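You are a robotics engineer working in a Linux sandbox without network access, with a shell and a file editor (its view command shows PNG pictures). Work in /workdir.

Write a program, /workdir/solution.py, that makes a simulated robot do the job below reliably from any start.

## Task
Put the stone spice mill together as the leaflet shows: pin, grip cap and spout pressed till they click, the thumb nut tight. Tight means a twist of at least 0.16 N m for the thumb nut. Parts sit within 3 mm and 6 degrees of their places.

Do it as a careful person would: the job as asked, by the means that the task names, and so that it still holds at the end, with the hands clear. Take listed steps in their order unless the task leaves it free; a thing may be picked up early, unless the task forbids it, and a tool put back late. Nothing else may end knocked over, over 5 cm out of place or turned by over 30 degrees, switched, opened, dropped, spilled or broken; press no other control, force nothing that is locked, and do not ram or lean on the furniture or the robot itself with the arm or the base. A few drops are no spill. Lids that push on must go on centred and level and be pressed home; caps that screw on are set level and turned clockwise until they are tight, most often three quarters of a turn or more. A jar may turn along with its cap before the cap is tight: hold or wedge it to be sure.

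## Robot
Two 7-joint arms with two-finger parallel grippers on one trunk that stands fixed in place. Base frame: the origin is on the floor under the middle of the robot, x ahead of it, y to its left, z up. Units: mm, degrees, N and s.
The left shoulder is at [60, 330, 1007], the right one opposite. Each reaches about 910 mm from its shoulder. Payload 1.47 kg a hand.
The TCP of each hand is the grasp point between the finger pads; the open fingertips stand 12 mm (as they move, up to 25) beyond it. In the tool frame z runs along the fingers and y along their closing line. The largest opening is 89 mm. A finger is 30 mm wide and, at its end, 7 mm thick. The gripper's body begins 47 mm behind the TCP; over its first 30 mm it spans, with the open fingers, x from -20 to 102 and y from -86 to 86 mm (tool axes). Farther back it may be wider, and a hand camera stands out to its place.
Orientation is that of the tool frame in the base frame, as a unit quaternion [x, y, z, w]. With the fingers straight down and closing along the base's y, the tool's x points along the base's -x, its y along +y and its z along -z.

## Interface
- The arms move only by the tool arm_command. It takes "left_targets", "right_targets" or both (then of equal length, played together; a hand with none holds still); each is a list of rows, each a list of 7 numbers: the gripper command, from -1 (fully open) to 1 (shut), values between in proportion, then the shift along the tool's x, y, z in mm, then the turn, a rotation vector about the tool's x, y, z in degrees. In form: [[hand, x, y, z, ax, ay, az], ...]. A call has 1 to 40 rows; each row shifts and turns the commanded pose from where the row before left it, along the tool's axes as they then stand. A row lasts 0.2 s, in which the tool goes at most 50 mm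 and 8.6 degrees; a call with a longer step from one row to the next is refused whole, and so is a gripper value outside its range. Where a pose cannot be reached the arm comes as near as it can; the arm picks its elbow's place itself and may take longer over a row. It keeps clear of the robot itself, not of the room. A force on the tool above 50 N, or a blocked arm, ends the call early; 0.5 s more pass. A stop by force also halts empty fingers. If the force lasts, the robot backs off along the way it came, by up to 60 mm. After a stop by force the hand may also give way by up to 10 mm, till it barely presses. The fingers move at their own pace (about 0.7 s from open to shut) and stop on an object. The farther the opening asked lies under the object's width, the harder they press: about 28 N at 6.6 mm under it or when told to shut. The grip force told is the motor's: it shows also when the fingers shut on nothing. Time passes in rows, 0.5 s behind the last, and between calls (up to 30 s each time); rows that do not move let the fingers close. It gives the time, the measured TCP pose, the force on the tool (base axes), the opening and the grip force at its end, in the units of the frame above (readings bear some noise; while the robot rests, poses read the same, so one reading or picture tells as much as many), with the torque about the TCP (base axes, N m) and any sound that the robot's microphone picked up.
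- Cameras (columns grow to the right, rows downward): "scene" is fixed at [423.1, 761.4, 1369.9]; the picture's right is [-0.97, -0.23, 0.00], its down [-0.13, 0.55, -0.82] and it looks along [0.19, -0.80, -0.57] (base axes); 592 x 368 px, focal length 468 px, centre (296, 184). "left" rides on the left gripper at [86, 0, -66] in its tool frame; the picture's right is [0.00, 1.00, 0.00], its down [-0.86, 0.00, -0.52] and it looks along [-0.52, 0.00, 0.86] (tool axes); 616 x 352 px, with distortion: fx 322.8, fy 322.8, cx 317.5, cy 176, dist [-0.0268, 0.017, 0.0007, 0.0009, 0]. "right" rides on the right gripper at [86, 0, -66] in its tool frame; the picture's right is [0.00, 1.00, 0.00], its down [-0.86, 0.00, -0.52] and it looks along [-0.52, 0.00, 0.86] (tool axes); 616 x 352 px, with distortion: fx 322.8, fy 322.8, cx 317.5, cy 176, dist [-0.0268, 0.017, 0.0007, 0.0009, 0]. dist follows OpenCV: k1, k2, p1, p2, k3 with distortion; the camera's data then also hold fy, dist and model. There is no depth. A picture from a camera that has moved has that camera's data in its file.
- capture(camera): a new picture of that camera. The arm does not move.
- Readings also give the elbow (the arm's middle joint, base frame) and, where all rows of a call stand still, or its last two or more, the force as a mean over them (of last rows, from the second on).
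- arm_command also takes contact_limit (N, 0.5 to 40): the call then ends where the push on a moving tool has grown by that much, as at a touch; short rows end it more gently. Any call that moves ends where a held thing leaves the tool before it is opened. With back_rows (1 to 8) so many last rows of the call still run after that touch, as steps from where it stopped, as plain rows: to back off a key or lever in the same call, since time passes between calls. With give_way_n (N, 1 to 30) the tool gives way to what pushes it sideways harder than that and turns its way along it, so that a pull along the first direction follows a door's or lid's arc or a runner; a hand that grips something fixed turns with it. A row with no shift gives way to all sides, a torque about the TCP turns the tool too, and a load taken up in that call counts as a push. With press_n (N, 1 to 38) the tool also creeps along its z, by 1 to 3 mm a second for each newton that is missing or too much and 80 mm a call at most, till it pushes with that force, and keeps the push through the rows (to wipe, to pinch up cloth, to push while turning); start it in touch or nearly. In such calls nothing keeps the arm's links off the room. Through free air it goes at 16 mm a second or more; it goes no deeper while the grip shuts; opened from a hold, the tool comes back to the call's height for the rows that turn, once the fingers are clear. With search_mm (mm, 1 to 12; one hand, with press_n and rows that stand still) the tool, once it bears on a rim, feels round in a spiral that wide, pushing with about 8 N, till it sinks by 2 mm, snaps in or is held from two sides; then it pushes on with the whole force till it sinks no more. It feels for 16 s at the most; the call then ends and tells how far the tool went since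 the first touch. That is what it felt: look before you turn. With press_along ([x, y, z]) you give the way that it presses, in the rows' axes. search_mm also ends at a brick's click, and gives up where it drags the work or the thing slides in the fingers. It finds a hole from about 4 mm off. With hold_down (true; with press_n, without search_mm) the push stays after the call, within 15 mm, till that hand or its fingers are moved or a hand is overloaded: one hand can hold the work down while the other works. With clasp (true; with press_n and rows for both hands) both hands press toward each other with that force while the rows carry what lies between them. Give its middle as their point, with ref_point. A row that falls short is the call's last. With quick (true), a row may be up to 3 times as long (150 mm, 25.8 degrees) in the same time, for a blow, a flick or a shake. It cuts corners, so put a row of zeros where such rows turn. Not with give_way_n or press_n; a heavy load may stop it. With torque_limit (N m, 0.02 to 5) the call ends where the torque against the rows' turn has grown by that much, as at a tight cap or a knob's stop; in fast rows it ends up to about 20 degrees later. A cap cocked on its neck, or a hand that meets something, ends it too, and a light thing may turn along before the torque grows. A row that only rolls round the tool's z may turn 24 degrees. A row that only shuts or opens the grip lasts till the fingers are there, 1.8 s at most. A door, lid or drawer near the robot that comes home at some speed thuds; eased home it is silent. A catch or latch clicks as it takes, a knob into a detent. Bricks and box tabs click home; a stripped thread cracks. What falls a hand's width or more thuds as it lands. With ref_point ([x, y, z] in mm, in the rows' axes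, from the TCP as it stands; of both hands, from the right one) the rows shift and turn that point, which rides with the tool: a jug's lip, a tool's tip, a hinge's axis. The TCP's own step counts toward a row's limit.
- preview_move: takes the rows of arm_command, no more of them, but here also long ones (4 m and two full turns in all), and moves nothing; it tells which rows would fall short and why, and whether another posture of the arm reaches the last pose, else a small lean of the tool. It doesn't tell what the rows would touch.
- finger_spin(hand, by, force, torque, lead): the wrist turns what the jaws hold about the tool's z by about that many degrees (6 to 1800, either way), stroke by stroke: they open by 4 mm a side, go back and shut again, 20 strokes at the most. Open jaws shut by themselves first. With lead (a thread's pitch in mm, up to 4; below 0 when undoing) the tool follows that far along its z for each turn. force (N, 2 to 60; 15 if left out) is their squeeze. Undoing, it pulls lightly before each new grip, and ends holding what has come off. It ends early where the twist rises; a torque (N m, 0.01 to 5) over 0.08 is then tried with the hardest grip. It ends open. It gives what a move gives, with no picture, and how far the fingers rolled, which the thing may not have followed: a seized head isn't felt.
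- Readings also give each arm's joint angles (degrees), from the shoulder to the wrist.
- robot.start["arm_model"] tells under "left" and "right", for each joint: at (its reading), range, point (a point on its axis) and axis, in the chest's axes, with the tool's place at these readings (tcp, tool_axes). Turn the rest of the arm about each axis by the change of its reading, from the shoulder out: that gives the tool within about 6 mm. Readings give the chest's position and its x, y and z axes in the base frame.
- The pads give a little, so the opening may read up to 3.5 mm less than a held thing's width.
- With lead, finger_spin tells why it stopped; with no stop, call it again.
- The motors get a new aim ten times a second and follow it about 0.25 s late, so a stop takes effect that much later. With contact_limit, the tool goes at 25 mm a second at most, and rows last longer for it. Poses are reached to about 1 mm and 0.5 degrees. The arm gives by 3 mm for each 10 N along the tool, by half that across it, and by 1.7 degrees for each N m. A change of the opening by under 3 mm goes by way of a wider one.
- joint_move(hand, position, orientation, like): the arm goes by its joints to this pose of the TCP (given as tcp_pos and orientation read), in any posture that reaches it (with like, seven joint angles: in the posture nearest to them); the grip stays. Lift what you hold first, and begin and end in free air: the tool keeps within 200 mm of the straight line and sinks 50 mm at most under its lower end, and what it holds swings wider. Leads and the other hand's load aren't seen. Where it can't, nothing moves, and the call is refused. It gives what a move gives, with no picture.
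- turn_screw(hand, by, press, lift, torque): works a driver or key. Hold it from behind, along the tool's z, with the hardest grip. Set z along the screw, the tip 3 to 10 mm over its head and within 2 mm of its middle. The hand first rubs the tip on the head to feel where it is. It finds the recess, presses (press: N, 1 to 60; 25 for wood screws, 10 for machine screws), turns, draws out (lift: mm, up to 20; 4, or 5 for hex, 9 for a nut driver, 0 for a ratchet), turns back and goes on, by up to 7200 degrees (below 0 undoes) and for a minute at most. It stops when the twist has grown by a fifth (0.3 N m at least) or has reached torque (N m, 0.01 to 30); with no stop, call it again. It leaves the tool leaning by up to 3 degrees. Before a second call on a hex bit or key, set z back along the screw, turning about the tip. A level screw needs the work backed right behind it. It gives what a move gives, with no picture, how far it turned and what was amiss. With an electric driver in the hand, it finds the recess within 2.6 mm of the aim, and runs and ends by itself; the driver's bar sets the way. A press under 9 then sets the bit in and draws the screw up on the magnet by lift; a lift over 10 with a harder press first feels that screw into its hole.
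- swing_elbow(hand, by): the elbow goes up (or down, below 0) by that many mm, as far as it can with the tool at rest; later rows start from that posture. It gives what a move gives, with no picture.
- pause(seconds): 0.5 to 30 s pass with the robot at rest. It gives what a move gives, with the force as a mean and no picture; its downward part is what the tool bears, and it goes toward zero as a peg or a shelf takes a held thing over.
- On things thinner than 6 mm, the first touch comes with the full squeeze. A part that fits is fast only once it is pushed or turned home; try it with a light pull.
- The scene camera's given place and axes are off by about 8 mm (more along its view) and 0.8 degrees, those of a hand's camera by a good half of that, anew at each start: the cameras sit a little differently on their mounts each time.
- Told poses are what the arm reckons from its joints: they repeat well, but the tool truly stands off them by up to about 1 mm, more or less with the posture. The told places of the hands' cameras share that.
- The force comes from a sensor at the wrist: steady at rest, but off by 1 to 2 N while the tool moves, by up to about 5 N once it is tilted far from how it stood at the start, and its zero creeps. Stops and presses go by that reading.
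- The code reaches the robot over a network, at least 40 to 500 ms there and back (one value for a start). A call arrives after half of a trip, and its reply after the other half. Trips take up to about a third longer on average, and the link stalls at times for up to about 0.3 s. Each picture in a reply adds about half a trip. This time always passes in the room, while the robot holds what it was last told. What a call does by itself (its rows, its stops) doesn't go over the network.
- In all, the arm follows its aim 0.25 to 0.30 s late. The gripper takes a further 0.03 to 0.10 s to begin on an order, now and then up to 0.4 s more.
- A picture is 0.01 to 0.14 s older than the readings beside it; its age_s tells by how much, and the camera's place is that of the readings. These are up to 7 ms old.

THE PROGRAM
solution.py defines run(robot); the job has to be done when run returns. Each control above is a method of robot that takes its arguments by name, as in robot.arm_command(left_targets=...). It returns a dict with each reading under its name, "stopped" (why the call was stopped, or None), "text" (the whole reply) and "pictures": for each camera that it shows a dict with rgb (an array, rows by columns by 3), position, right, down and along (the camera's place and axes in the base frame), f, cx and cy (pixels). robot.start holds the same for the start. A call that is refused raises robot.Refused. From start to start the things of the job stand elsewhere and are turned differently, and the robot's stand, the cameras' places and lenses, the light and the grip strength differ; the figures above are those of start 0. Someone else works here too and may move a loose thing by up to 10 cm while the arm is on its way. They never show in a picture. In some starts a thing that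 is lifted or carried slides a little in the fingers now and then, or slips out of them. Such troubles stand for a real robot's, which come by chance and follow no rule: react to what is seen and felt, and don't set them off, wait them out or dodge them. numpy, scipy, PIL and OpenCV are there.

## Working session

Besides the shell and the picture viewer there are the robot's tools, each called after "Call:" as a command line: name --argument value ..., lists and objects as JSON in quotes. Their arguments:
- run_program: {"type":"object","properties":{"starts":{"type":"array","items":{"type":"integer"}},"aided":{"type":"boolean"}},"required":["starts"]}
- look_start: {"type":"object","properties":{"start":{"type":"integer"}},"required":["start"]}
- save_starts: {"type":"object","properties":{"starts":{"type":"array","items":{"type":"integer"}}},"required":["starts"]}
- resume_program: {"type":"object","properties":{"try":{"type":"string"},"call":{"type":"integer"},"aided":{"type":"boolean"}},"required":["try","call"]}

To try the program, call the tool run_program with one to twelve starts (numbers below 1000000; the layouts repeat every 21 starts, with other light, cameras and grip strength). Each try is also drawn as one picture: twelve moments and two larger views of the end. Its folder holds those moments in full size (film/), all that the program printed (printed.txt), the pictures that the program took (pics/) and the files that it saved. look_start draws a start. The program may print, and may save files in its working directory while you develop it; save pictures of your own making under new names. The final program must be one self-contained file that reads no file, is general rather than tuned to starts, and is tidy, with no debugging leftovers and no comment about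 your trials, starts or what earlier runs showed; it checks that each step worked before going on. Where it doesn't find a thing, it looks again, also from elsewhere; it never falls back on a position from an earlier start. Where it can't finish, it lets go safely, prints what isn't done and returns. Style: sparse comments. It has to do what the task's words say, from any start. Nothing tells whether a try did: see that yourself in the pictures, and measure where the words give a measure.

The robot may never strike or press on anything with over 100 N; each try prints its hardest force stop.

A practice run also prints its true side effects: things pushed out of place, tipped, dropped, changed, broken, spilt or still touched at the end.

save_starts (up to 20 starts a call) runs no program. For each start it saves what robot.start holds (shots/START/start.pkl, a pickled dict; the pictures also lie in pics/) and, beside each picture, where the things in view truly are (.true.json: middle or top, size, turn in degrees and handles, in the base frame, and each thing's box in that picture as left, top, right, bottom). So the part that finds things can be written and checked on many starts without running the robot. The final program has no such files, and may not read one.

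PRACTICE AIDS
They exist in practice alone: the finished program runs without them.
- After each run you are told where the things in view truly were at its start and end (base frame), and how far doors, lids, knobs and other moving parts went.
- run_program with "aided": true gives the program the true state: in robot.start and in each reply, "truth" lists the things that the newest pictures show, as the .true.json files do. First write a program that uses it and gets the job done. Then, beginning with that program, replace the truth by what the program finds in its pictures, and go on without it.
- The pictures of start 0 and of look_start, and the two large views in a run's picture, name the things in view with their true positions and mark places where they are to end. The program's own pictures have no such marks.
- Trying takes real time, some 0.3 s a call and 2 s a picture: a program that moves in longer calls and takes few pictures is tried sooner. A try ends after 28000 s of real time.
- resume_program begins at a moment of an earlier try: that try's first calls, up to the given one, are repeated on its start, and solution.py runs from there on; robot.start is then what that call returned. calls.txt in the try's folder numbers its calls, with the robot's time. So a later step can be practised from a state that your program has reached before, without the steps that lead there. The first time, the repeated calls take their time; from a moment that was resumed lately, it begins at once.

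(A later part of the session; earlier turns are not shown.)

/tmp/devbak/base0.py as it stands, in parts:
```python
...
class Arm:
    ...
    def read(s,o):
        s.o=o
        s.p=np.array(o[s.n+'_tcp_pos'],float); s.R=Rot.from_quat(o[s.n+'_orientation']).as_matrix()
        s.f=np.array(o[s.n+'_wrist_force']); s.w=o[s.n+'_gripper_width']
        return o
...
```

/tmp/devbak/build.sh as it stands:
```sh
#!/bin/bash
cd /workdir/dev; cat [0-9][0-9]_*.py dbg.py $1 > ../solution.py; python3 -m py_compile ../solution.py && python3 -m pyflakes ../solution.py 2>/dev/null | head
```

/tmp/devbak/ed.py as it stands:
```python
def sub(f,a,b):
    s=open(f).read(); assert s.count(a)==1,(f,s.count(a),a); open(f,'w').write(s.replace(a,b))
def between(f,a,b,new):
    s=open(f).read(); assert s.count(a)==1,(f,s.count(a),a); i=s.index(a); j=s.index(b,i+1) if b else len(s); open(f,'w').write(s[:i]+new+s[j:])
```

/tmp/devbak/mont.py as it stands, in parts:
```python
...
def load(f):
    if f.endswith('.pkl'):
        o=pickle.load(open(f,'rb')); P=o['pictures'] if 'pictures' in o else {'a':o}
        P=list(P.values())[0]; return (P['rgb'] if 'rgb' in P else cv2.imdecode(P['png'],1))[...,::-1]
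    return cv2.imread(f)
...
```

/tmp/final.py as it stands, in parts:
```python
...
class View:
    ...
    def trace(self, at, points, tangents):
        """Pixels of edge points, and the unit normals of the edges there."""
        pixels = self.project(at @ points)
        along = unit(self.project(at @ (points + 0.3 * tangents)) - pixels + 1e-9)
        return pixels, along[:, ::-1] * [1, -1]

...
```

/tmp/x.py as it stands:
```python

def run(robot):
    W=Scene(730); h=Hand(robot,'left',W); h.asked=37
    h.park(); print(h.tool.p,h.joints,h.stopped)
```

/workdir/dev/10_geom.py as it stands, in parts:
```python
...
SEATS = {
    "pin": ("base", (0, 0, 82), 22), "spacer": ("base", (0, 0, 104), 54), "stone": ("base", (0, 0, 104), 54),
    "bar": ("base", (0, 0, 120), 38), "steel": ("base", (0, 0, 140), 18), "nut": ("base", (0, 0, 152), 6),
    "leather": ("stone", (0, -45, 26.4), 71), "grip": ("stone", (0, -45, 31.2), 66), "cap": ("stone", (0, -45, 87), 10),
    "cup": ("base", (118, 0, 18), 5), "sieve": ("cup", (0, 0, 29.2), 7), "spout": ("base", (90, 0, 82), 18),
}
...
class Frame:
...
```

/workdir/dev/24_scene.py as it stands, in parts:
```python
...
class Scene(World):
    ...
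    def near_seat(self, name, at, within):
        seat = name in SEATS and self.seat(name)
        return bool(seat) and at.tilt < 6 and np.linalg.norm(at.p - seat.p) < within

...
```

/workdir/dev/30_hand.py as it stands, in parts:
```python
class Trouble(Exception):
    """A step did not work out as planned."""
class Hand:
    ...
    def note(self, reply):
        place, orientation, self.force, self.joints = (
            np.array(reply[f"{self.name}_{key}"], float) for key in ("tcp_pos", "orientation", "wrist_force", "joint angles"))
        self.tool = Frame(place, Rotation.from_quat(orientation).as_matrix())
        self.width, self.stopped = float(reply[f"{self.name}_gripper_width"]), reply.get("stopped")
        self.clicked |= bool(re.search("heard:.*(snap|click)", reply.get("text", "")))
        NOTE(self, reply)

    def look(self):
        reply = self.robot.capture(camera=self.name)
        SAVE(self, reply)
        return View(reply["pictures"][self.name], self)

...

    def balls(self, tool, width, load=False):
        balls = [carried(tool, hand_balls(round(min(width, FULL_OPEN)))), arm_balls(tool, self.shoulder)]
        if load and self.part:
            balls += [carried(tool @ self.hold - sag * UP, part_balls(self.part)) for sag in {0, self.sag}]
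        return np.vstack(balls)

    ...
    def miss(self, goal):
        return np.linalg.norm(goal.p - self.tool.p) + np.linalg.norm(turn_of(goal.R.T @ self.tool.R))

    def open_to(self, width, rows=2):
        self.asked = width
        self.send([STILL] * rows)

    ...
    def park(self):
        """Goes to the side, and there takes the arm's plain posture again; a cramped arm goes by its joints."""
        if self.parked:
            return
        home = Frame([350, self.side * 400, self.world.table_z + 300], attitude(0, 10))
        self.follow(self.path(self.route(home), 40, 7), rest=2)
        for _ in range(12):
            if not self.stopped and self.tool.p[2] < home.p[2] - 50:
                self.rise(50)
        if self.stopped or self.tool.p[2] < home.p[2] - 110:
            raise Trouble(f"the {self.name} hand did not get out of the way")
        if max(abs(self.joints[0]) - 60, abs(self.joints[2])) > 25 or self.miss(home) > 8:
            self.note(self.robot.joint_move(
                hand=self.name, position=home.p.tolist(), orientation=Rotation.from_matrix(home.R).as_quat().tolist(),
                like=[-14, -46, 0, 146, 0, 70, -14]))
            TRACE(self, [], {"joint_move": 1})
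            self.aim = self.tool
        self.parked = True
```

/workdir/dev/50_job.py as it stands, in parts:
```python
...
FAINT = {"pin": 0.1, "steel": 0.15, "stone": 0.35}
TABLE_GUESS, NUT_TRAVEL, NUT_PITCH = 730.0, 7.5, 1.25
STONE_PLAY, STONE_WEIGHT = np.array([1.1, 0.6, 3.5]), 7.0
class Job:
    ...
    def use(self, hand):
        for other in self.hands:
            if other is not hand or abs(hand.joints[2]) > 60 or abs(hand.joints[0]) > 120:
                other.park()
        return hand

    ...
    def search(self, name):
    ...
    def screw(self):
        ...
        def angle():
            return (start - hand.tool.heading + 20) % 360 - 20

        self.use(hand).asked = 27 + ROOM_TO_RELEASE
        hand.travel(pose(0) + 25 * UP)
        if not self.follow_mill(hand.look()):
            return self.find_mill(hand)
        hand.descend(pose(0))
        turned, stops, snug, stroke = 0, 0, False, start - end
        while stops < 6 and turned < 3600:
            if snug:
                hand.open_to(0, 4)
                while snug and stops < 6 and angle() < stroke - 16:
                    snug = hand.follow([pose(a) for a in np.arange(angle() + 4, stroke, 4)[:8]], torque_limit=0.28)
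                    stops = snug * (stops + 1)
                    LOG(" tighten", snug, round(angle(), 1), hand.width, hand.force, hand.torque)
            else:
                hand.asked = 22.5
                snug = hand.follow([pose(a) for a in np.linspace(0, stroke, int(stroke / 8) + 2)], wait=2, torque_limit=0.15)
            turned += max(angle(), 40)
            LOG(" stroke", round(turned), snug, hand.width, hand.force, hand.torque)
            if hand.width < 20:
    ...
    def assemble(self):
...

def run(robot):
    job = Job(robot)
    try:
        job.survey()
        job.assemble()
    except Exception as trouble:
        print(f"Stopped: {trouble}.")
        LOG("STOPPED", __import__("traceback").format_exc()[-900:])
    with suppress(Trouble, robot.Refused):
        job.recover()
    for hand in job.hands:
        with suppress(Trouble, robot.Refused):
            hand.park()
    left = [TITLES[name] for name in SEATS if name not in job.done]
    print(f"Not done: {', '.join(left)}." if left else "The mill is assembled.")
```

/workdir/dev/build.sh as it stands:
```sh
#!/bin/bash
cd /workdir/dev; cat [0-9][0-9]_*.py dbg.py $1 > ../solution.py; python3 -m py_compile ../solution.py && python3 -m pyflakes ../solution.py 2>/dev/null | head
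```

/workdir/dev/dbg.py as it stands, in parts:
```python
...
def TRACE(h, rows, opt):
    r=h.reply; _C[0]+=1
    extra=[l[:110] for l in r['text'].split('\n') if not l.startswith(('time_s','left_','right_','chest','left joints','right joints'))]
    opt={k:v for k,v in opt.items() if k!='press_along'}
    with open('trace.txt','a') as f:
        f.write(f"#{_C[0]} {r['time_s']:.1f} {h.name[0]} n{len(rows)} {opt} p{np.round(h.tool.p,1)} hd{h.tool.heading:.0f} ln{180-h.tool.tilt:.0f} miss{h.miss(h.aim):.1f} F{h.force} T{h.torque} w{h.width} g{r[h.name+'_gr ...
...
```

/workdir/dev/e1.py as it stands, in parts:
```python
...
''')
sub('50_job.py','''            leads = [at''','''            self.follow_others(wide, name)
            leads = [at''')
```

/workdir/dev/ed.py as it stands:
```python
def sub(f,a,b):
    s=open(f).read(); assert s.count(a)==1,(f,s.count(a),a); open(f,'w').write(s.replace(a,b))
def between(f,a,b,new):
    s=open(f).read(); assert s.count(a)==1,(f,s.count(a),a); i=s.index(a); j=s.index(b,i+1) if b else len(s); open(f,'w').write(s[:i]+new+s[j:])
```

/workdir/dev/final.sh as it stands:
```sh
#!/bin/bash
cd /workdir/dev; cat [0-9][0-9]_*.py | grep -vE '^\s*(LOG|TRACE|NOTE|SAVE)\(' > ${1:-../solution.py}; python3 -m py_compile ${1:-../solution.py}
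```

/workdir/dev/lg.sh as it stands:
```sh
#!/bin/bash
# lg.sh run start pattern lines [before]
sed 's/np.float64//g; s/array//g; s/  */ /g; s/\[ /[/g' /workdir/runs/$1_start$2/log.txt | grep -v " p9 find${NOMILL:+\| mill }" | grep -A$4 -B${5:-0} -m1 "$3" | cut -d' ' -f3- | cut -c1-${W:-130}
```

```bash
cd /workdir/dev; export OMP_NUM_THREADS=1; cat > /tmp/n3.py <<'E'
import glob,re,pickle
for f in sorted(glob.glob('/workdir/runs/031_start139/p0[5-7]*.pkl'))[4:24:2]:
    o=pickle.load(open(f,'rb')); T={t['name']:t for t in o['truth']}
    print(f[-8:],[(k[:5],T[k]['centre'][2],T[k]['yaw']) for k in ('thumb nut','pivot pin','spice mill base','top millstone') if k in T])
rows=[]
for d in sorted(glob.glob('/workdir/runs/0[123][0-9]_start*')):
    if not glob.glob(d+'/trace.txt') or int(d.split('/')[-1][:3])<19: continue
    L=[l for l in open(d+'/trace.txt') if "'torque_limit': 0.28" in l]
    if L:
        g=sorted(float(re.search(r' g([\d.]+)',l)[1]) for l in L); s=''.join('T' if 'stopped in row' in l else '.' for l in L)
        rows.append((g[len(g)//2],re.search(r' ln(\d+)',L[0])[1],s[:24],len(s)))
rows.sort()
print(len(rows)); print([r for r in rows if r[3]>6]); print([r[0] for r in rows])
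E
python3 /tmp/n3.py
```

```text
p054.pkl [('thumb', 892.0, -71.0), ('pivot', 850.0, -163.0), ('spice', 782.0, 92.0), ('top m', 882.0, 91.0)]
p056.pkl [('thumb', 884.0, -168.0), ('pivot', 850.0, 101.0), ('spice', 782.0, 92.0), ('top m', 882.0, 91.0)]
p058.pkl [('thumb', 884.0, -168.0), ('pivot', 850.0, 101.0), ('spice', 782.0, 92.0), ('top m', 882.0, 91.0)]
p060.pkl [('thumb', 884.0, -178.0), ('pivot', 850.0, 92.0), ('spice', 782.0, 92.0), ('top m', 882.0, 90.0)]
p062.pkl [('thumb', 884.0, 20.0), ('pivot', 850.0, -70.0), ('spice', 782.0, 92.0), ('top m', 882.0, 90.0)]
p064.pkl [('thumb', 884.0, 20.0), ('pivot', 850.0, -70.0), ('spice', 782.0, 92.0), ('top m', 882.0, 90.0)]
p066.pkl [('thumb', 884.0, 145.0), ('pivot', 850.0, 55.0), ('spice', 782.0, 91.0), ('top m', 882.0, 90.0)]
p068.pkl [('thumb', 884.0, -64.0), ('pivot', 850.0, -154.0), ('spice', 782.0, 91.0), ('top m', 882.0, 90.0)]
p070.pkl [('thumb', 884.0, -64.0), ('pivot', 850.0, -154.0), ('spice', 782.0, 91.0), ('top m', 882.0, 90.0)]
p072.pkl [('thumb', 884.0, 170.0), ('pivot', 850.0, 79.0), ('spice', 782.0, 91.0), ('top m', 882.0, 90.0)]
83
[(19.9, '18', '.TTTTTT', 7), (19.9, '30', '..T..T.......T......T...', 156), (20.7, '18', '.TTTTTT', 7), (20.9, '18', '.TTTTTT', 7), (20.9, '30', '...TTTT.TTTTTT', 14), (21.9, '0', '.TTTTTT', 7), (22.7, '18', '...TTTTTT', 9), (22.8, '18', '.TTTTTT', 7), (22.8, '18', 'T.TTTTTT', 8), (24.8, '0', '.TTTTTT', 7), (24.9, '0', '.......TTTTTT', 13), (24.9, '18', '.TTTTTT', 7), (25.0, '12', '.TTTTTT', 7), (25.7, '12', '.TTTTTT', 7), (25.8, '0', '.T.TTTTTT', 9), (25.8, '0', '.TTTTTT', 7), (26.0, '12', '.TTTTTT', 7), (26.6, '6', '..TTTTTT', 8), (26.8, '0', '.TTTTTT', 7), (27.7, '0', '.TTTTTT', 7), (27.7, '0', '.TTTTTT', 7), (27.7, '12', '..TTTTTT', 8), (27.7, '6', '.TTTTTT', 7), (27.8,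 '12', '.TTTTTT', 7), (27.8, '12', '.TTTTTT', 7), (27.8, '12', '.TTTTTT', 7), (27.8, '18', '.TTTTTT', 7), (27.8, '6', '.TTTTTT', 7), (27.9, '0', '.TTTTTT', 7), (27.9, '0', '.TTTTTT', 7), (27.9, '0', '.TTTTTT', 7), (27.9, '0', '.TTTTTT', 7), (27.9, '0', '.TTTTTT', 7), (27.9, '0', '.TTTTTT', 7), (27.9, '0', '.TTTTTT', 7), (27.9, '18', '.TTTTTT', 7), (27.9, '6', '.TTTTTT', 7), (28.0, '0', '..TTTTTT', 8), (28.0, '0', '.TTTTTT', 7), (28.0, '0', '.TTTTTT', 7), (28.0, '0', '.TTTTTT', 7), (28.0, '12', '.TTTTTT', 7), (28.0, '18', '..TTTTTT', 8), (28.0, '18', '.TTTTTT', 7), (28.0, '18', '.TTTTTT', 7), (28.0, '18', '.TTTTTT', 7), (28.0, '24', '.TTTTTT', 7), (28.1, '0', '.TTTTTT', 7), (28.2, '0', '.TTTTTT', 7), (28.3, '0', '.TTTTTT', 7), (28.3, '6', '.TTTTTT', 7)]
[19.9, 19.9, 20.7, 20.9, 20.9, 21.9, 21.9, 22.7, 22.8, 22.8, 24.0, 24.0, 24.8, 24.9, 24.9, 25.0, 25.7, 25.8, 25.8, 26.0, 26.0, 26.6, 26.8, 27.1, 27.7, 27.7, 27.7, 27.7, 27.7, 27.7, 27.8, 27.8, 27.8, 27.8, 27.8, 27.8, 27.8, 27.8, 27.8, 27.8, 27.8, 27.8, 27.9, 27.9, 27.9, 27.9, 27.9, 27.9, 27.9, 27.9, 27.9, 27.9, 27.9, 27.9, 27.9, 27.9, 27.9, 27.9, 27.9, 27.9, 28.0, 28.0, 28.0, 28.0, 28.0, 28.0, 28.0, 28.0, 28.0, 28.0, 28.0, 28.0, 28.0, 28.0, 28.1, 28.1, 28.1, 28.2, 28.2, 28.3, 28.3, 28.3, 28.3]
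```

```bash
cd /workdir/dev; python3 - <<'E'
exec(open('ed.py').read())
sub('50_job.py','''            if other is not hand or abs(hand.joints[2]) > 60 or abs(hand.joints[0]) > 120:
''','''            if other is not hand or hand.twisted(60):
''')
sub('30_hand.py','''        if max(abs(self.joints[0]) - 60, abs(self.joints[2])) > 25 or self.miss(home) > 8:
''','''        if self.twisted(25) or self.miss(home) > 8:
''')
sub('30_hand.py','''    def balls(self, tool, width, load=False):''','''    def twisted(self, degrees):
        """Whether the arm has strayed that far from its plain posture."""
        return max(abs(self.joints[0]) - 60, abs(self.joints[2]), abs(self.joints[4]) - 12) > degrees

    def balls(self, tool, width, load=False):''')
sub('50_job.py','''        turned, stops, snug, stroke = 0, 0, False, start - end
''','''        turned, stops, snug, stroke, twist_wanted = 0, 0, False, start - end, 0.3
''')
sub('50_job.py','''                hand.open_to(0, 4)
                while snug''','''                # A weak grip slides on the nut at a lower twist, so a little less is asked each time.
                twist_wanted = max(twist_wanted - 0.02, NUT_TWIST)
                hand.open_to(0, 4)
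                while snug''')
sub('50_job.py','torque_limit=0.28)','torque_limit=twist_wanted)')
sub('50_job.py','''TABLE_GUESS, NUT_TRAVEL, NUT_PITCH = 730.0, 7.5, 1.25''','''TABLE_GUESS, NUT_TRAVEL, NUT_PITCH, NUT_TWIST = 730.0, 7.5, 1.25, 0.2''')
E
cat > res.py <<'E'
"""res.py RUN START PIC FIRST LAST: a resume harness that does the steps FIRST..LAST from the state saved with a picture."""
import sys,glob,pickle,numpy as np
run,start,k,a,b=sys.argv[1:6]; d=f'/workdir/runs/{run}_start{start}'
hands={}
for i in range(int(k)+1):
    o=pickle.load(open(f'{d}/p{i:03d}.pkl','rb')); hands[list(o['pictures'])[0]]=(o['mount'],o['tint'])
blob=pickle.dumps((o['world'],hands)).hex()
print(f'''
def run(robot):
    robot.start.setdefault("arm_model",{{n:{{"point":[[60,s*330,0]]}} for n,s in (("left",1),("right",-1))}})
    job=Job(robot); (th,c,z,car),hs=_pk.loads(bytes.fromhex("{blob}")); W=job.scene
    W.things={{n:Frame(*x) for n,x in th.items()}}; W.corners=c; W.table_z=z; W.carriers=dict(car)
    for h in job.hands:
        h.mount=Frame(*hs[h.name][0]); h.table_tint=hs[h.name][1]; h.parked=abs(h.tool.p[0]-350)<5; h.asked=h.width
    order=list(SEATS); todo=order[order.index("{a}"):order.index("{b}")+1]
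    job.done={{n for n in order if n not in todo}}; job.placed={{n for n in order if n in W.things and W.near_seat(n,W.things[n],9)}}
    job.assemble(); print("done")
''')
E
python3 res.py 031 139 54 nut nut > /tmp/x.py; ./build.sh /tmp/x.py; grep -n "^#183 \|^#182 " ../runs/031_start139/trace.txt | cut -c1-80; sed -n '181,185p' ../runs/031_start139/calls.txt; cd ../runs; grep -h "^#" 02[67]*/trace.txt 031*/trace.txt | grep -v "^##" | sed 's/.* q\[//; s/\].*//' | awk -F, '{a=$5<0?-$5:$5; print int(a/15)*15}' | sort -n | uniq -c | tr '\n' ';'
```

```text
239:#182 486.3 l n7 {} p[704.2  31.6 946.9] hd-23 ln14 miss1.2 F[0.1 0.1 0.1] T[
181 484.1 s arm_command
182 486.3 s arm_command
183 486.4 s capture
184 491.1 s arm_command
185 491.1 s capture
   4148 0;   2678 15;   1407 30;    249 45;     96 60;     17 75;      3 90;      5 105;     24 120;     19 135;     20 150;
```

Call:
resume_program --try "031_start139" --call 183 --aided true

```text
start 139: the program ran to its end; ended at 693 s after 72 calls; force stops 0; side effects: none; picture: runs/032_start139/film.png
truly, at the start (base frame, mm): spice mill base middle [702.0, 69.0, 782.0], turned 92.0 degrees; top millstone middle [801.0, 361.0, 778.0], turned 76.0 degrees; brass spacer middle [517.0, -75.0, 738.0], turned 123.0 degrees; drive bar middle [667.0, 260.0, 740.0], turned -84.0 degrees; steel washer middle [752.0, -212.0, 745.0], turned -94.0 degrees; leather washer middle [687.0, -208.0, 745.0], turned -94.0 degrees; mill grip middle [768.0, 248.0, 757.0], turned 97.0 degrees; flour cup middle [692.0, -115.0, 748.0], turned -64.0 degrees; flour sieve middle [578.0, -145.0, 740.0], turned -57.0 degrees; pivot pin middle [822.0, -217.0, 773.0], turned 176.0 degrees; thumb nut middle [567.0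, 0.0, 739.0], turned -178.0 degrees; grip cap middle [529.0, 50.0, 739.0], turned 63.0 degrees; flour spout middle [597.0, 248.0, 739.0], turned -151.0 degrees; kulfi stick middle [556.0, 464.0, 798.0], turned -90.0 degrees; kulfi stick middle [556.0, 500.0, 798.0], turned -90.0 degrees; kulfi stick middle [556.0, 536.0, 798.0], turned -90.0 degrees
truly, at the end (base frame, mm): spice mill base middle [702.0, 68.0, 782.0], turned 92.0 degrees; top millstone middle [703.0, 33.0, 882.0], turned 91.0 degrees; brass spacer middle [703.0, 34.0, 842.0], turned 133.0 degrees; drive bar middle [703.0, 33.0, 860.0], turned -89.0 degrees; steel washer middle [703.0, 34.0, 872.0], turned -85.0 degrees; leather washer middle [687.0, -208.0, 745.0], turned -94.0 degrees; mill grip middle [768.0, 248.0, 757.0], turned 97.0 degrees; flour cup middle [692.0, -115.0, 748.0], turned -64.0 degrees; flour sieve middle [578.0, -145.0, 740.0], turned -57.0 degrees; thumb nut middle [703.0, 33.0, 884.0], turned 134.0 degrees; grip cap middle [529.0, 50.0, 739.0], turned 63.0 degrees; flour spout middle [597.0, 248.0, 739.0], turned -151.0 degrees; spice mill leaflet middle [944.0, 57.0, 863.0], turned -90.0 degrees; parts rest middle [747.0, -212.0, 743.0], turned 176.0 degrees
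done
```

```bash
cd /workdir/dev; grep -A40 -m1 " True" ../runs/032_start139/log.txt | cut -c1-100 | sed 's/  */ /g'; grep "torque_limit': 0.[23]" ../runs/032_start139/trace.txt | cut -c1-50 | tail -3; python3 res.py 031 118 17 stone stone > /tmp/x.py; python3 - <<'E'
import pickle
for k in (17,18):
    o=pickle.load(open(f'/workdir/runs/031_start118/p{k:03d}.pkl','rb')); print(k,o['world'][0].get('stone'),o['held'] and o['held'][0])
E
sed -n 50,54p ../runs/031_start118/calls.txt
```

```text
633s #38 p0 stroke 2240 True 27.1 [-0.3 0.5 0.1] [-0.04 0.04 -0.04]
640s #41 p0 tighten False 31.6 26.8 [0.6 0.4 0.8] [-0.06 -0.01 -0.01]
640s #41 p0 stroke 2280 False 26.8 [0.6 0.4 0.8] [-0.06 -0.01 -0.01]
644s #43 p0 stroke 2320 True 28.1 [-0.2 0. -0.1] [-0.02 0.06 -0.03]
651s #46 p0 tighten True 25.9 27.1 [-0.8 1.5 0.2] [-0.03 0.01 -0.07]
652s #47 p0 tighten True 29.7 27.1 [-1. 0.2 0.2] [-0.05 -0.04 -0.07]
654s #48 p0 tighten True 42.5 27.6 [-0.7 0.2 0.1] [-0.07 0.01 -0.07]
655s #49 p0 tighten True 45.9 27.6 [-0.1 -0.7 -0.2] [-0.08 0.04 -0.04]
656s #50 p0 tighten True 48.3 27.6 [-0.5 0.2 0. ] [-0.01 0.05 -0.05]
660s #51 p0 tighten False 80.3 28.1 [-3.2 -0.8 0.1] [-0.04 -0.04 0.07]
660s #51 p0 stroke 2401 False 28.1 [-3.2 -0.8 0.1] [-0.04 -0.04 0.07]
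664s #53 p0 stroke 2441 True 27.1 [-1.3 0.3 0.6] [ 0.06 0.06 -0.01]
669s #56 p0 tighten True 12.8 27.1 [-0.8 0.4 -0.2] [-0.01 -0.02 -0.05]
670s #57 p0 tighten True 19.4 27.6 [-0.2 0.2 0. ] [-0.05 0. -0.06]
674s #58 p0 tighten False 51.2 28.1 [-2.7 0.4 0. ] [-0.12 0.03 -0.04]
674s #58 p0 stroke 2492 False 28.1 [-2.7 0.4 0. ] [-0.12 0.03 -0.04]
678s #60 p0 stroke 2532 True 27.1 [-0.7 0.7 0.1] [ 0. 0.07 -0.02]
683s #63 p0 tighten True 10.4 27.1 [-0.1 1.6 0.4] [-0.01 0.04 -0.06]
684s #64 p0 tighten True 13.8 27.1 [-1. 0.3 0.6] [-0.04 0.05 -0.07]
685s #65 p0 tighten True 16.6 27.1 [-0.9 0.6 0.4] [ 0.07 0.04 -0.02]
686s #66 p0 tighten True 18.4 27.1 [-0.4 0.2 0.1] [ 0.01 -0.03 -0.05]
687s #67 p0 tighten True 21.7 27.1 [-0.7 1.2 0.2] [-0.03 -0.03 -0.07]
688s #68 p0 tighten True 23.6 27.1 [-0.5 0.7 0.5] [-0.01 -0.02 -0.04]
688s #68 p0 stroke 2572 True 27.1 [-0.5 0.7 0.5] [-0.01 -0.02 -0.04]
693s #72 p1 fast True true[-0.7 -0.6 -6.3]
#66 685.6 l n8 {'torque_limit': 0.2199999999999999
#67 686.7 l n8 {'torque_limit': 0.2199999999999999
#68 687.7 l n8 {'torque_limit': 0.2199999999999999
17 None stone
18 (array([557.90576172, 342.01611328, 730.47254092]), array([[ 0.5      , -0.8660254,  0.       ],
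       [ 0.8660254,  0.5      ,  0.       ],
       [ 0.       ,  0.       ,  1.       ]])) None
50 140.7 s capture
51 143.4 s arm_command
52 147.1 s arm_command
53 153.9 s arm_command
54 155.2 s arm_command
```

```bash
cd /workdir/dev; python3 res.py 031 118 18 stone stone > /tmp/x.py; ./build.sh /tmp/x.py
```

```text
(no output)
```

Call:
resume_program --try "031_start118" --call 52 --aided true

```text
start 118: the program ran to its end; ended at 191 s after 17 calls; force stops 0; side effects: none; picture: runs/033_start118/film.png
truly, at the start (base frame, mm): spice mill base middle [702.0, 69.0, 782.0], turned 92.0 degrees; top millstone middle [801.0, 361.0, 778.0], turned 76.0 degrees; brass spacer middle [517.0, -75.0, 738.0], turned 123.0 degrees; drive bar middle [667.0, 260.0, 740.0], turned -84.0 degrees; steel washer middle [752.0, -212.0, 745.0], turned -94.0 degrees; leather washer middle [687.0, -208.0, 745.0], turned -94.0 degrees; mill grip middle [768.0, 248.0, 757.0], turned 97.0 degrees; flour cup middle [692.0, -115.0, 748.0], turned -64.0 degrees; flour sieve middle [578.0, -145.0, 740.0], turned -57.0 degrees; pivot pin middle [822.0, -217.0, 773.0], turned 176.0 degrees; thumb nut middle [567.0, 0.0, 739.0], turned -178.0 degrees; grip cap middle [529.0, 50.0, 739.0], turned 63.0 degrees; flour spout middle [597.0, 248.0, 739.0], turned -151.0 degrees; kulfi stick middle [556.0, 464.0, 798.0], turned -90.0 degrees; kulfi stick middle [556.0, 500.0, 798.0], turned -90.0 degrees; kulfi stick middle [556.0, 536.0, 798.0], turned -90.0 degrees
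truly, at the end (base frame, mm): spice mill base middle [702.0, 69.0, 782.0], turned 92.0 degrees; top millstone middle [702.0, 33.0, 882.0], turned 92.0 degrees; brass spacer middle [702.0, 34.0, 842.0], turned 125.0 degrees; drive bar middle [667.0, 260.0, 740.0], turned -84.0 degrees; steel washer middle [752.0, -212.0, 745.0], turned -94.0 degrees; leather washer middle [687.0, -208.0, 745.0], turned -94.0 degrees; mill grip middle [768.0, 248.0, 757.0], turned 97.0 degrees; flour cup middle [692.0, -115.0, 748.0], turned -64.0 degrees; flour sieve middle [578.0, -145.0, 740.0], turned -57.0 degrees; pivot pin middle [703.0, 34.0, 850.0], turned -163.0 degrees; thumb nut middle [567.0, 0.0, 739.0], turned -178.0 degrees; grip cap middle [529.0, 50.0, 739.0], turned 63.0 degrees; flour spout middle [597.0, 248.0, 739.0], turned -151.0 degrees; spice mill leaflet middle [944.0, 57.0, 863.0], turned -90.0 degrees; parts rest middle [747.0, -212.0, 743.0], turned 176.0 degrees
done
```

```bash
cd /workdir/dev; cut -c1-150 ../runs/033_start118/trace.txt | sed 's/F\[[^]]*\] T\[[^]]*\]//; s/np.float64//g' | head -30; grep -o "q\[[^]]*\]" ../runs/033_start118/trace.txt | head -12 | tr '\n' ' '
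```

```text
## plan stone 9.2 stone (('left', 3, 28, 195), -104) None False
#1 151.9 l n20 {} p[ 350.   399.3 1031. ] hd-0 ln10 miss1.2  w17.6 g0.0 q[33, -56, -33, 144, -29, 78, 15] []
#2 153.7 l n0 {'joint_move': 1} p[ 350.3  399.8 1030.7] hd0 ln10 miss0.9  w17.6 g0.2 q[-13, -45, -2, 146, 1, 69,
#3 159.7 l n27 {} p[596.7 321.  869.7] hd-105 ln28 miss1.4  w21.6 g0.1 q[7, 28, -20, 98, 36, 73, -133] []
##  pick stone [ 1.1 -2.   0. ] -0.9 0.76 true[-0.   1.  -0.5] yaw0.9
#5 164.8 l n21 {'contact_limit': 3} p[598.4 319.  795.2] hd-106 ln28 miss1.2  w21.6 g0.1 q[7, 36, -18, 99, 40, 6
#6 166.4 l n3 {} p[598.  319.1 795.2] hd-106 ln28 miss0.6  w7.6 g21.8 q[7, 36, -18, 99, 40, 66, -138] []
##  shut 7.6 [-0.3 -0.3 -0.9] [-1.9  0.5  0.6]
#7 168.0 l n5 {} p[598.8 319.3 817.3] hd-106 ln28 miss0.7  w7.6 g22.2 q[7, 34, -19, 98, 38, 68, -137] []
#8 174.4 l n25 {} p[746.3  37.5 986.2] hd-74 ln28 miss1.9  w7.6 g21.8 q[24, 49, -16, 49, 38, 70, -68] []
##  held stone [ 0.   0.1 -4.5] 0.32 0.18 true[-0.1  0.6 -2.3] yaw0.6 tilt1 xy[1.6 0.4] 0.72
##  mill [-0.3 -1.   0.3] -0.1 0.64 true[0.2 1.2 0. ] yaw0.3
#10 182.2 l n29 {'contact_limit': 5} p[746.6  36.  899.4] hd-74 ln28 miss3.8  w7.6 g21.7 q[24, 51, -13, 59, 39, 
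##  down stone [-0.8 -0.3  0.7] [ 0.3  0.  -4.1] False
##  mill [-0.3  0.4 -0.4] -0.1 0.8 true[0.4 0.8 0.4] yaw0.4
##  stone [ 0.19 -0.3 ] -0.1 0.78 true[-0.1  0.6  0. ] yaw0.5
#12 184.3 l n6 {} p[746.3  36.1 899.8] hd-74 ln28 miss1.4  w7.6 g22.0 q[24, 51, -13, 59, 39, 60, -73] []
##  mill [-0.1  0.   0.1] 0.0 0.8 true[0.5 0.8 0.2] yaw0.4
##  stone [ 0.98 -0.23] -0.9 0.78 true[ 0.1 -0.2  0.4] yaw1.3
#14 186.5 l n6 {} p[746.4  35.4 899.7] hd-73 ln28 miss1.6  w7.6 g22.1 q[24, 51, -13, 59, 39, 60, -73] []
##  mill [ 0.5  0.1 -0.3] 0.1 0.79 true[-0.   0.7  0.5] yaw0.3
##  stone [ 0.08 -0.08] -1.4 0.78 true[-1.3 -0.4  0.2] yaw1.7
#16 191.1 l n11 {} p[746.1  35.  977.4] hd-74 ln28 miss0.9  w17.6 g0.1 q[23, 49, -13, 50, 36, 69, -68] []
##  mill [-0.  -0.3  0.1] 0.1 0.73 true[-0.   1.   0.4] yaw0.2
##  stone [-0.26  0.38] -1.2 0.76 true[-0.9  0.2  0.1] yaw1.4
q[33, -56, -33, 144, -29, 78, 15] q[-13, -45, -2, 146, 1, 69, -14] q[7, 28, -20, 98, 36, 73, -133] q[7, 36, -18, 99, 40, 66, -138] q[7, 36, -18, 99, 40, 66, -138] q[7, 34, -19, 98, 38, 68, -137] q[24, 49, -16, 49, 38, 70, -68] q[24, 51, -13, 59, 39, 60, -73] q[24, 51, -13, 59, 39, 60, -73] q[24, 51, -13, 59, 39, 60, -73] q[23, 49, -13, 50, 36, 69, -68] 
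```

```bash
cd /workdir/dev; python3 - <<'E'
exec(open('ed.py').read())
sub('30_hand.py','''            self.note(self.robot.joint_move(
                hand=self.name, position=home.p.tolist(), orientation=Rotation.from_matrix(home.R).as_quat().tolist(),
                like=[-14, -46, 0, 146, 0, 70, -14]))
            TRACE(self, [], {"joint_move": 1})
            self.aim = self.tool
''','''            with suppress(self.robot.Refused):
                self.note(self.robot.joint_move(
                    hand=self.name, position=home.p.tolist(), orientation=Rotation.from_matrix(home.R).as_quat().tolist(),
                    like=[-14, -46, 0, 146, 0, 70, -14]))
                TRACE(self, [], {"joint_move": 1})
                self.aim = self.tool
        if self.miss(home) > 30:
            raise Trouble(f"the {self.name} hand did not get to its place at the side")
''')
E
for s in 119 114 117 120 125 133; do echo "== $s"; NOMILL=1 W=125 ./lg.sh 031 $s TROUBLE 4 2; done
```

```text
== 119
p15 plan stone 32.9 stone (('left', 3, 45, 195), 15) (([741., 262., 731.]), 0) False
p16 pick stone [-1.5 1.8 0. ] -1.1 0.69 true[-0.4 -1. -0.9] yaw1.6
p16 TROUBLE stone the way to the top stone is blocked 
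p17 plan stone 45.5 stone (('left', 0, 21, 240), 59) (([749., 291., 731.]), 0) True
p18 pick stone [-0.1 0.2 0. ] 2.0 0.62 true[-0.3 -1.2 -0.9] yaw-0.4
p18 shut 8.0 [0.2 -0.1 0.3] [0.2 -0.3 0.3]
p18 slid stone [0.1 2.7 0.7] [0.04 -0.08 0.01] 8.0 None
== 114
p26 plan nut 1.0 nut (('left', 0, 14, 0), 7) None False
p27 pick nut [0.6 9.4 0. ] 0.0 0.0 true[-29.1 83.9 0.9]
p27 TROUBLE nut the thumb nut is not where it should be 
p29 glimpse nut [([516., 64., 738.])]
p31 checked nut 0.63 [516.1 63.9 729.1] 0 true d[-1.1 0.1 1.5] tilt0 wide 29
p31 plan nut 0.0 nut (('left', 0, 14, 0), 0) None False
p32 pick nut [-0.7 0.5 0. ] 0.0 0.64 true[-0.4 -0.3 0.9]
== 117
p26 plan nut 1.0 nut (('left', 0, 14, 0), -5) None False
p27 pick nut [0.9 -0.7 0. ] 0.0 0.0 true[-20.9 -66.5 -0. ]
p27 TROUBLE nut the thumb nut is not where it should be 
p29 glimpse nut [([524., 29., 738.]), ([484., 66., 743.])]
p31 checked nut 0.65 [524.6 31.8 730. ] 0 true d[-0.6 0.2 0.6] tilt0 wide 29
p31 plan nut 0.0 nut (('left', 0, 14, 0), 3) None False
p32 pick nut [-0. -0. 0.] 0.0 0.55 true[-0.6 0.2 -0. ]
== 120
p45 plan sieve 0.6 sieve (('left', 0, 14, 0), 5) None False
p46 pick sieve [-1.5 -9.5 0. ] 0.0 0.0 true[80.5 44.5 0.2]
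p46 TROUBLE sieve the flour sieve is not where it should be 
p48 glimpse sieve [([440., 4., 740.])]
p50 checked sieve 0.6 [439.1 4.4 729.8] 0 true d[-0.1 0.6 -0.1] tilt0 wide 48
p50 plan sieve 0.6 sieve (('left', 0, 14, 0), -4) None False
p51 pick sieve [0.4 -0.1 0. ] 0.0 0.46 true[-0.5 0.7 0.2]
== 125
p47 pick spout [-1. -0.5 0. ] 0.1 0.61 true[-0.2 0. -0.5] yaw0.0
p47 shut 0.0 [0.6 0.5 0.4] [-0.5 0.7 0.6]
p47 TROUBLE spout the flour spout is not where it should be 
p49 glimpse spout [([543., 80., 739.])]
p51 checked spout 0.58 [543.3 80.9 727.9] 2 true d[-1. -0.8 2.1] tilt0 wide 49
p51 plan spout 8.7 spout (('right', 6, 21, 180), -99) None False
p52 pick spout [-1. 0.1 0. ] 0.5 0.62 true[-0.3 -1.1 -0.5] yaw0.4
== 133
p28 plan nut 1.0 nut (('left', 0, 14, 0), 4) None False
p29 pick nut [7.7 -0.1 0. ] 0.0 0.0 true[28.1 63.7 -0.2]
p29 TROUBLE nut the thumb nut is not where it should be 
p31 glimpse nut [([533., 96., 739.])]
p33 checked nut 0.62 [533.3 96.2 729.2] 1 true d[-0.4 0.8 1.4] tilt0 wide 31
p33 plan nut 0.0 nut (('left', 0, 14, 0), -4) None False
p34 pick nut [0.2 -0.1 0. ] 0.0 0.56 true[-0.5 1. -0.2]
```

```bash
cd /workdir/dev; ./final.sh; python3 unused.py ../solution.py | grep -v "'self'"; awk 'length>130' ../solution.py | wc -l; md5sum ../solution.py; mkdir -p old/v34; cp [0-9][0-9]_*.py ../solution.py old/v34/
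```

```text
unused def run
0
42bcc8968196200c4ead11e079f80bea  ../solution.py
```

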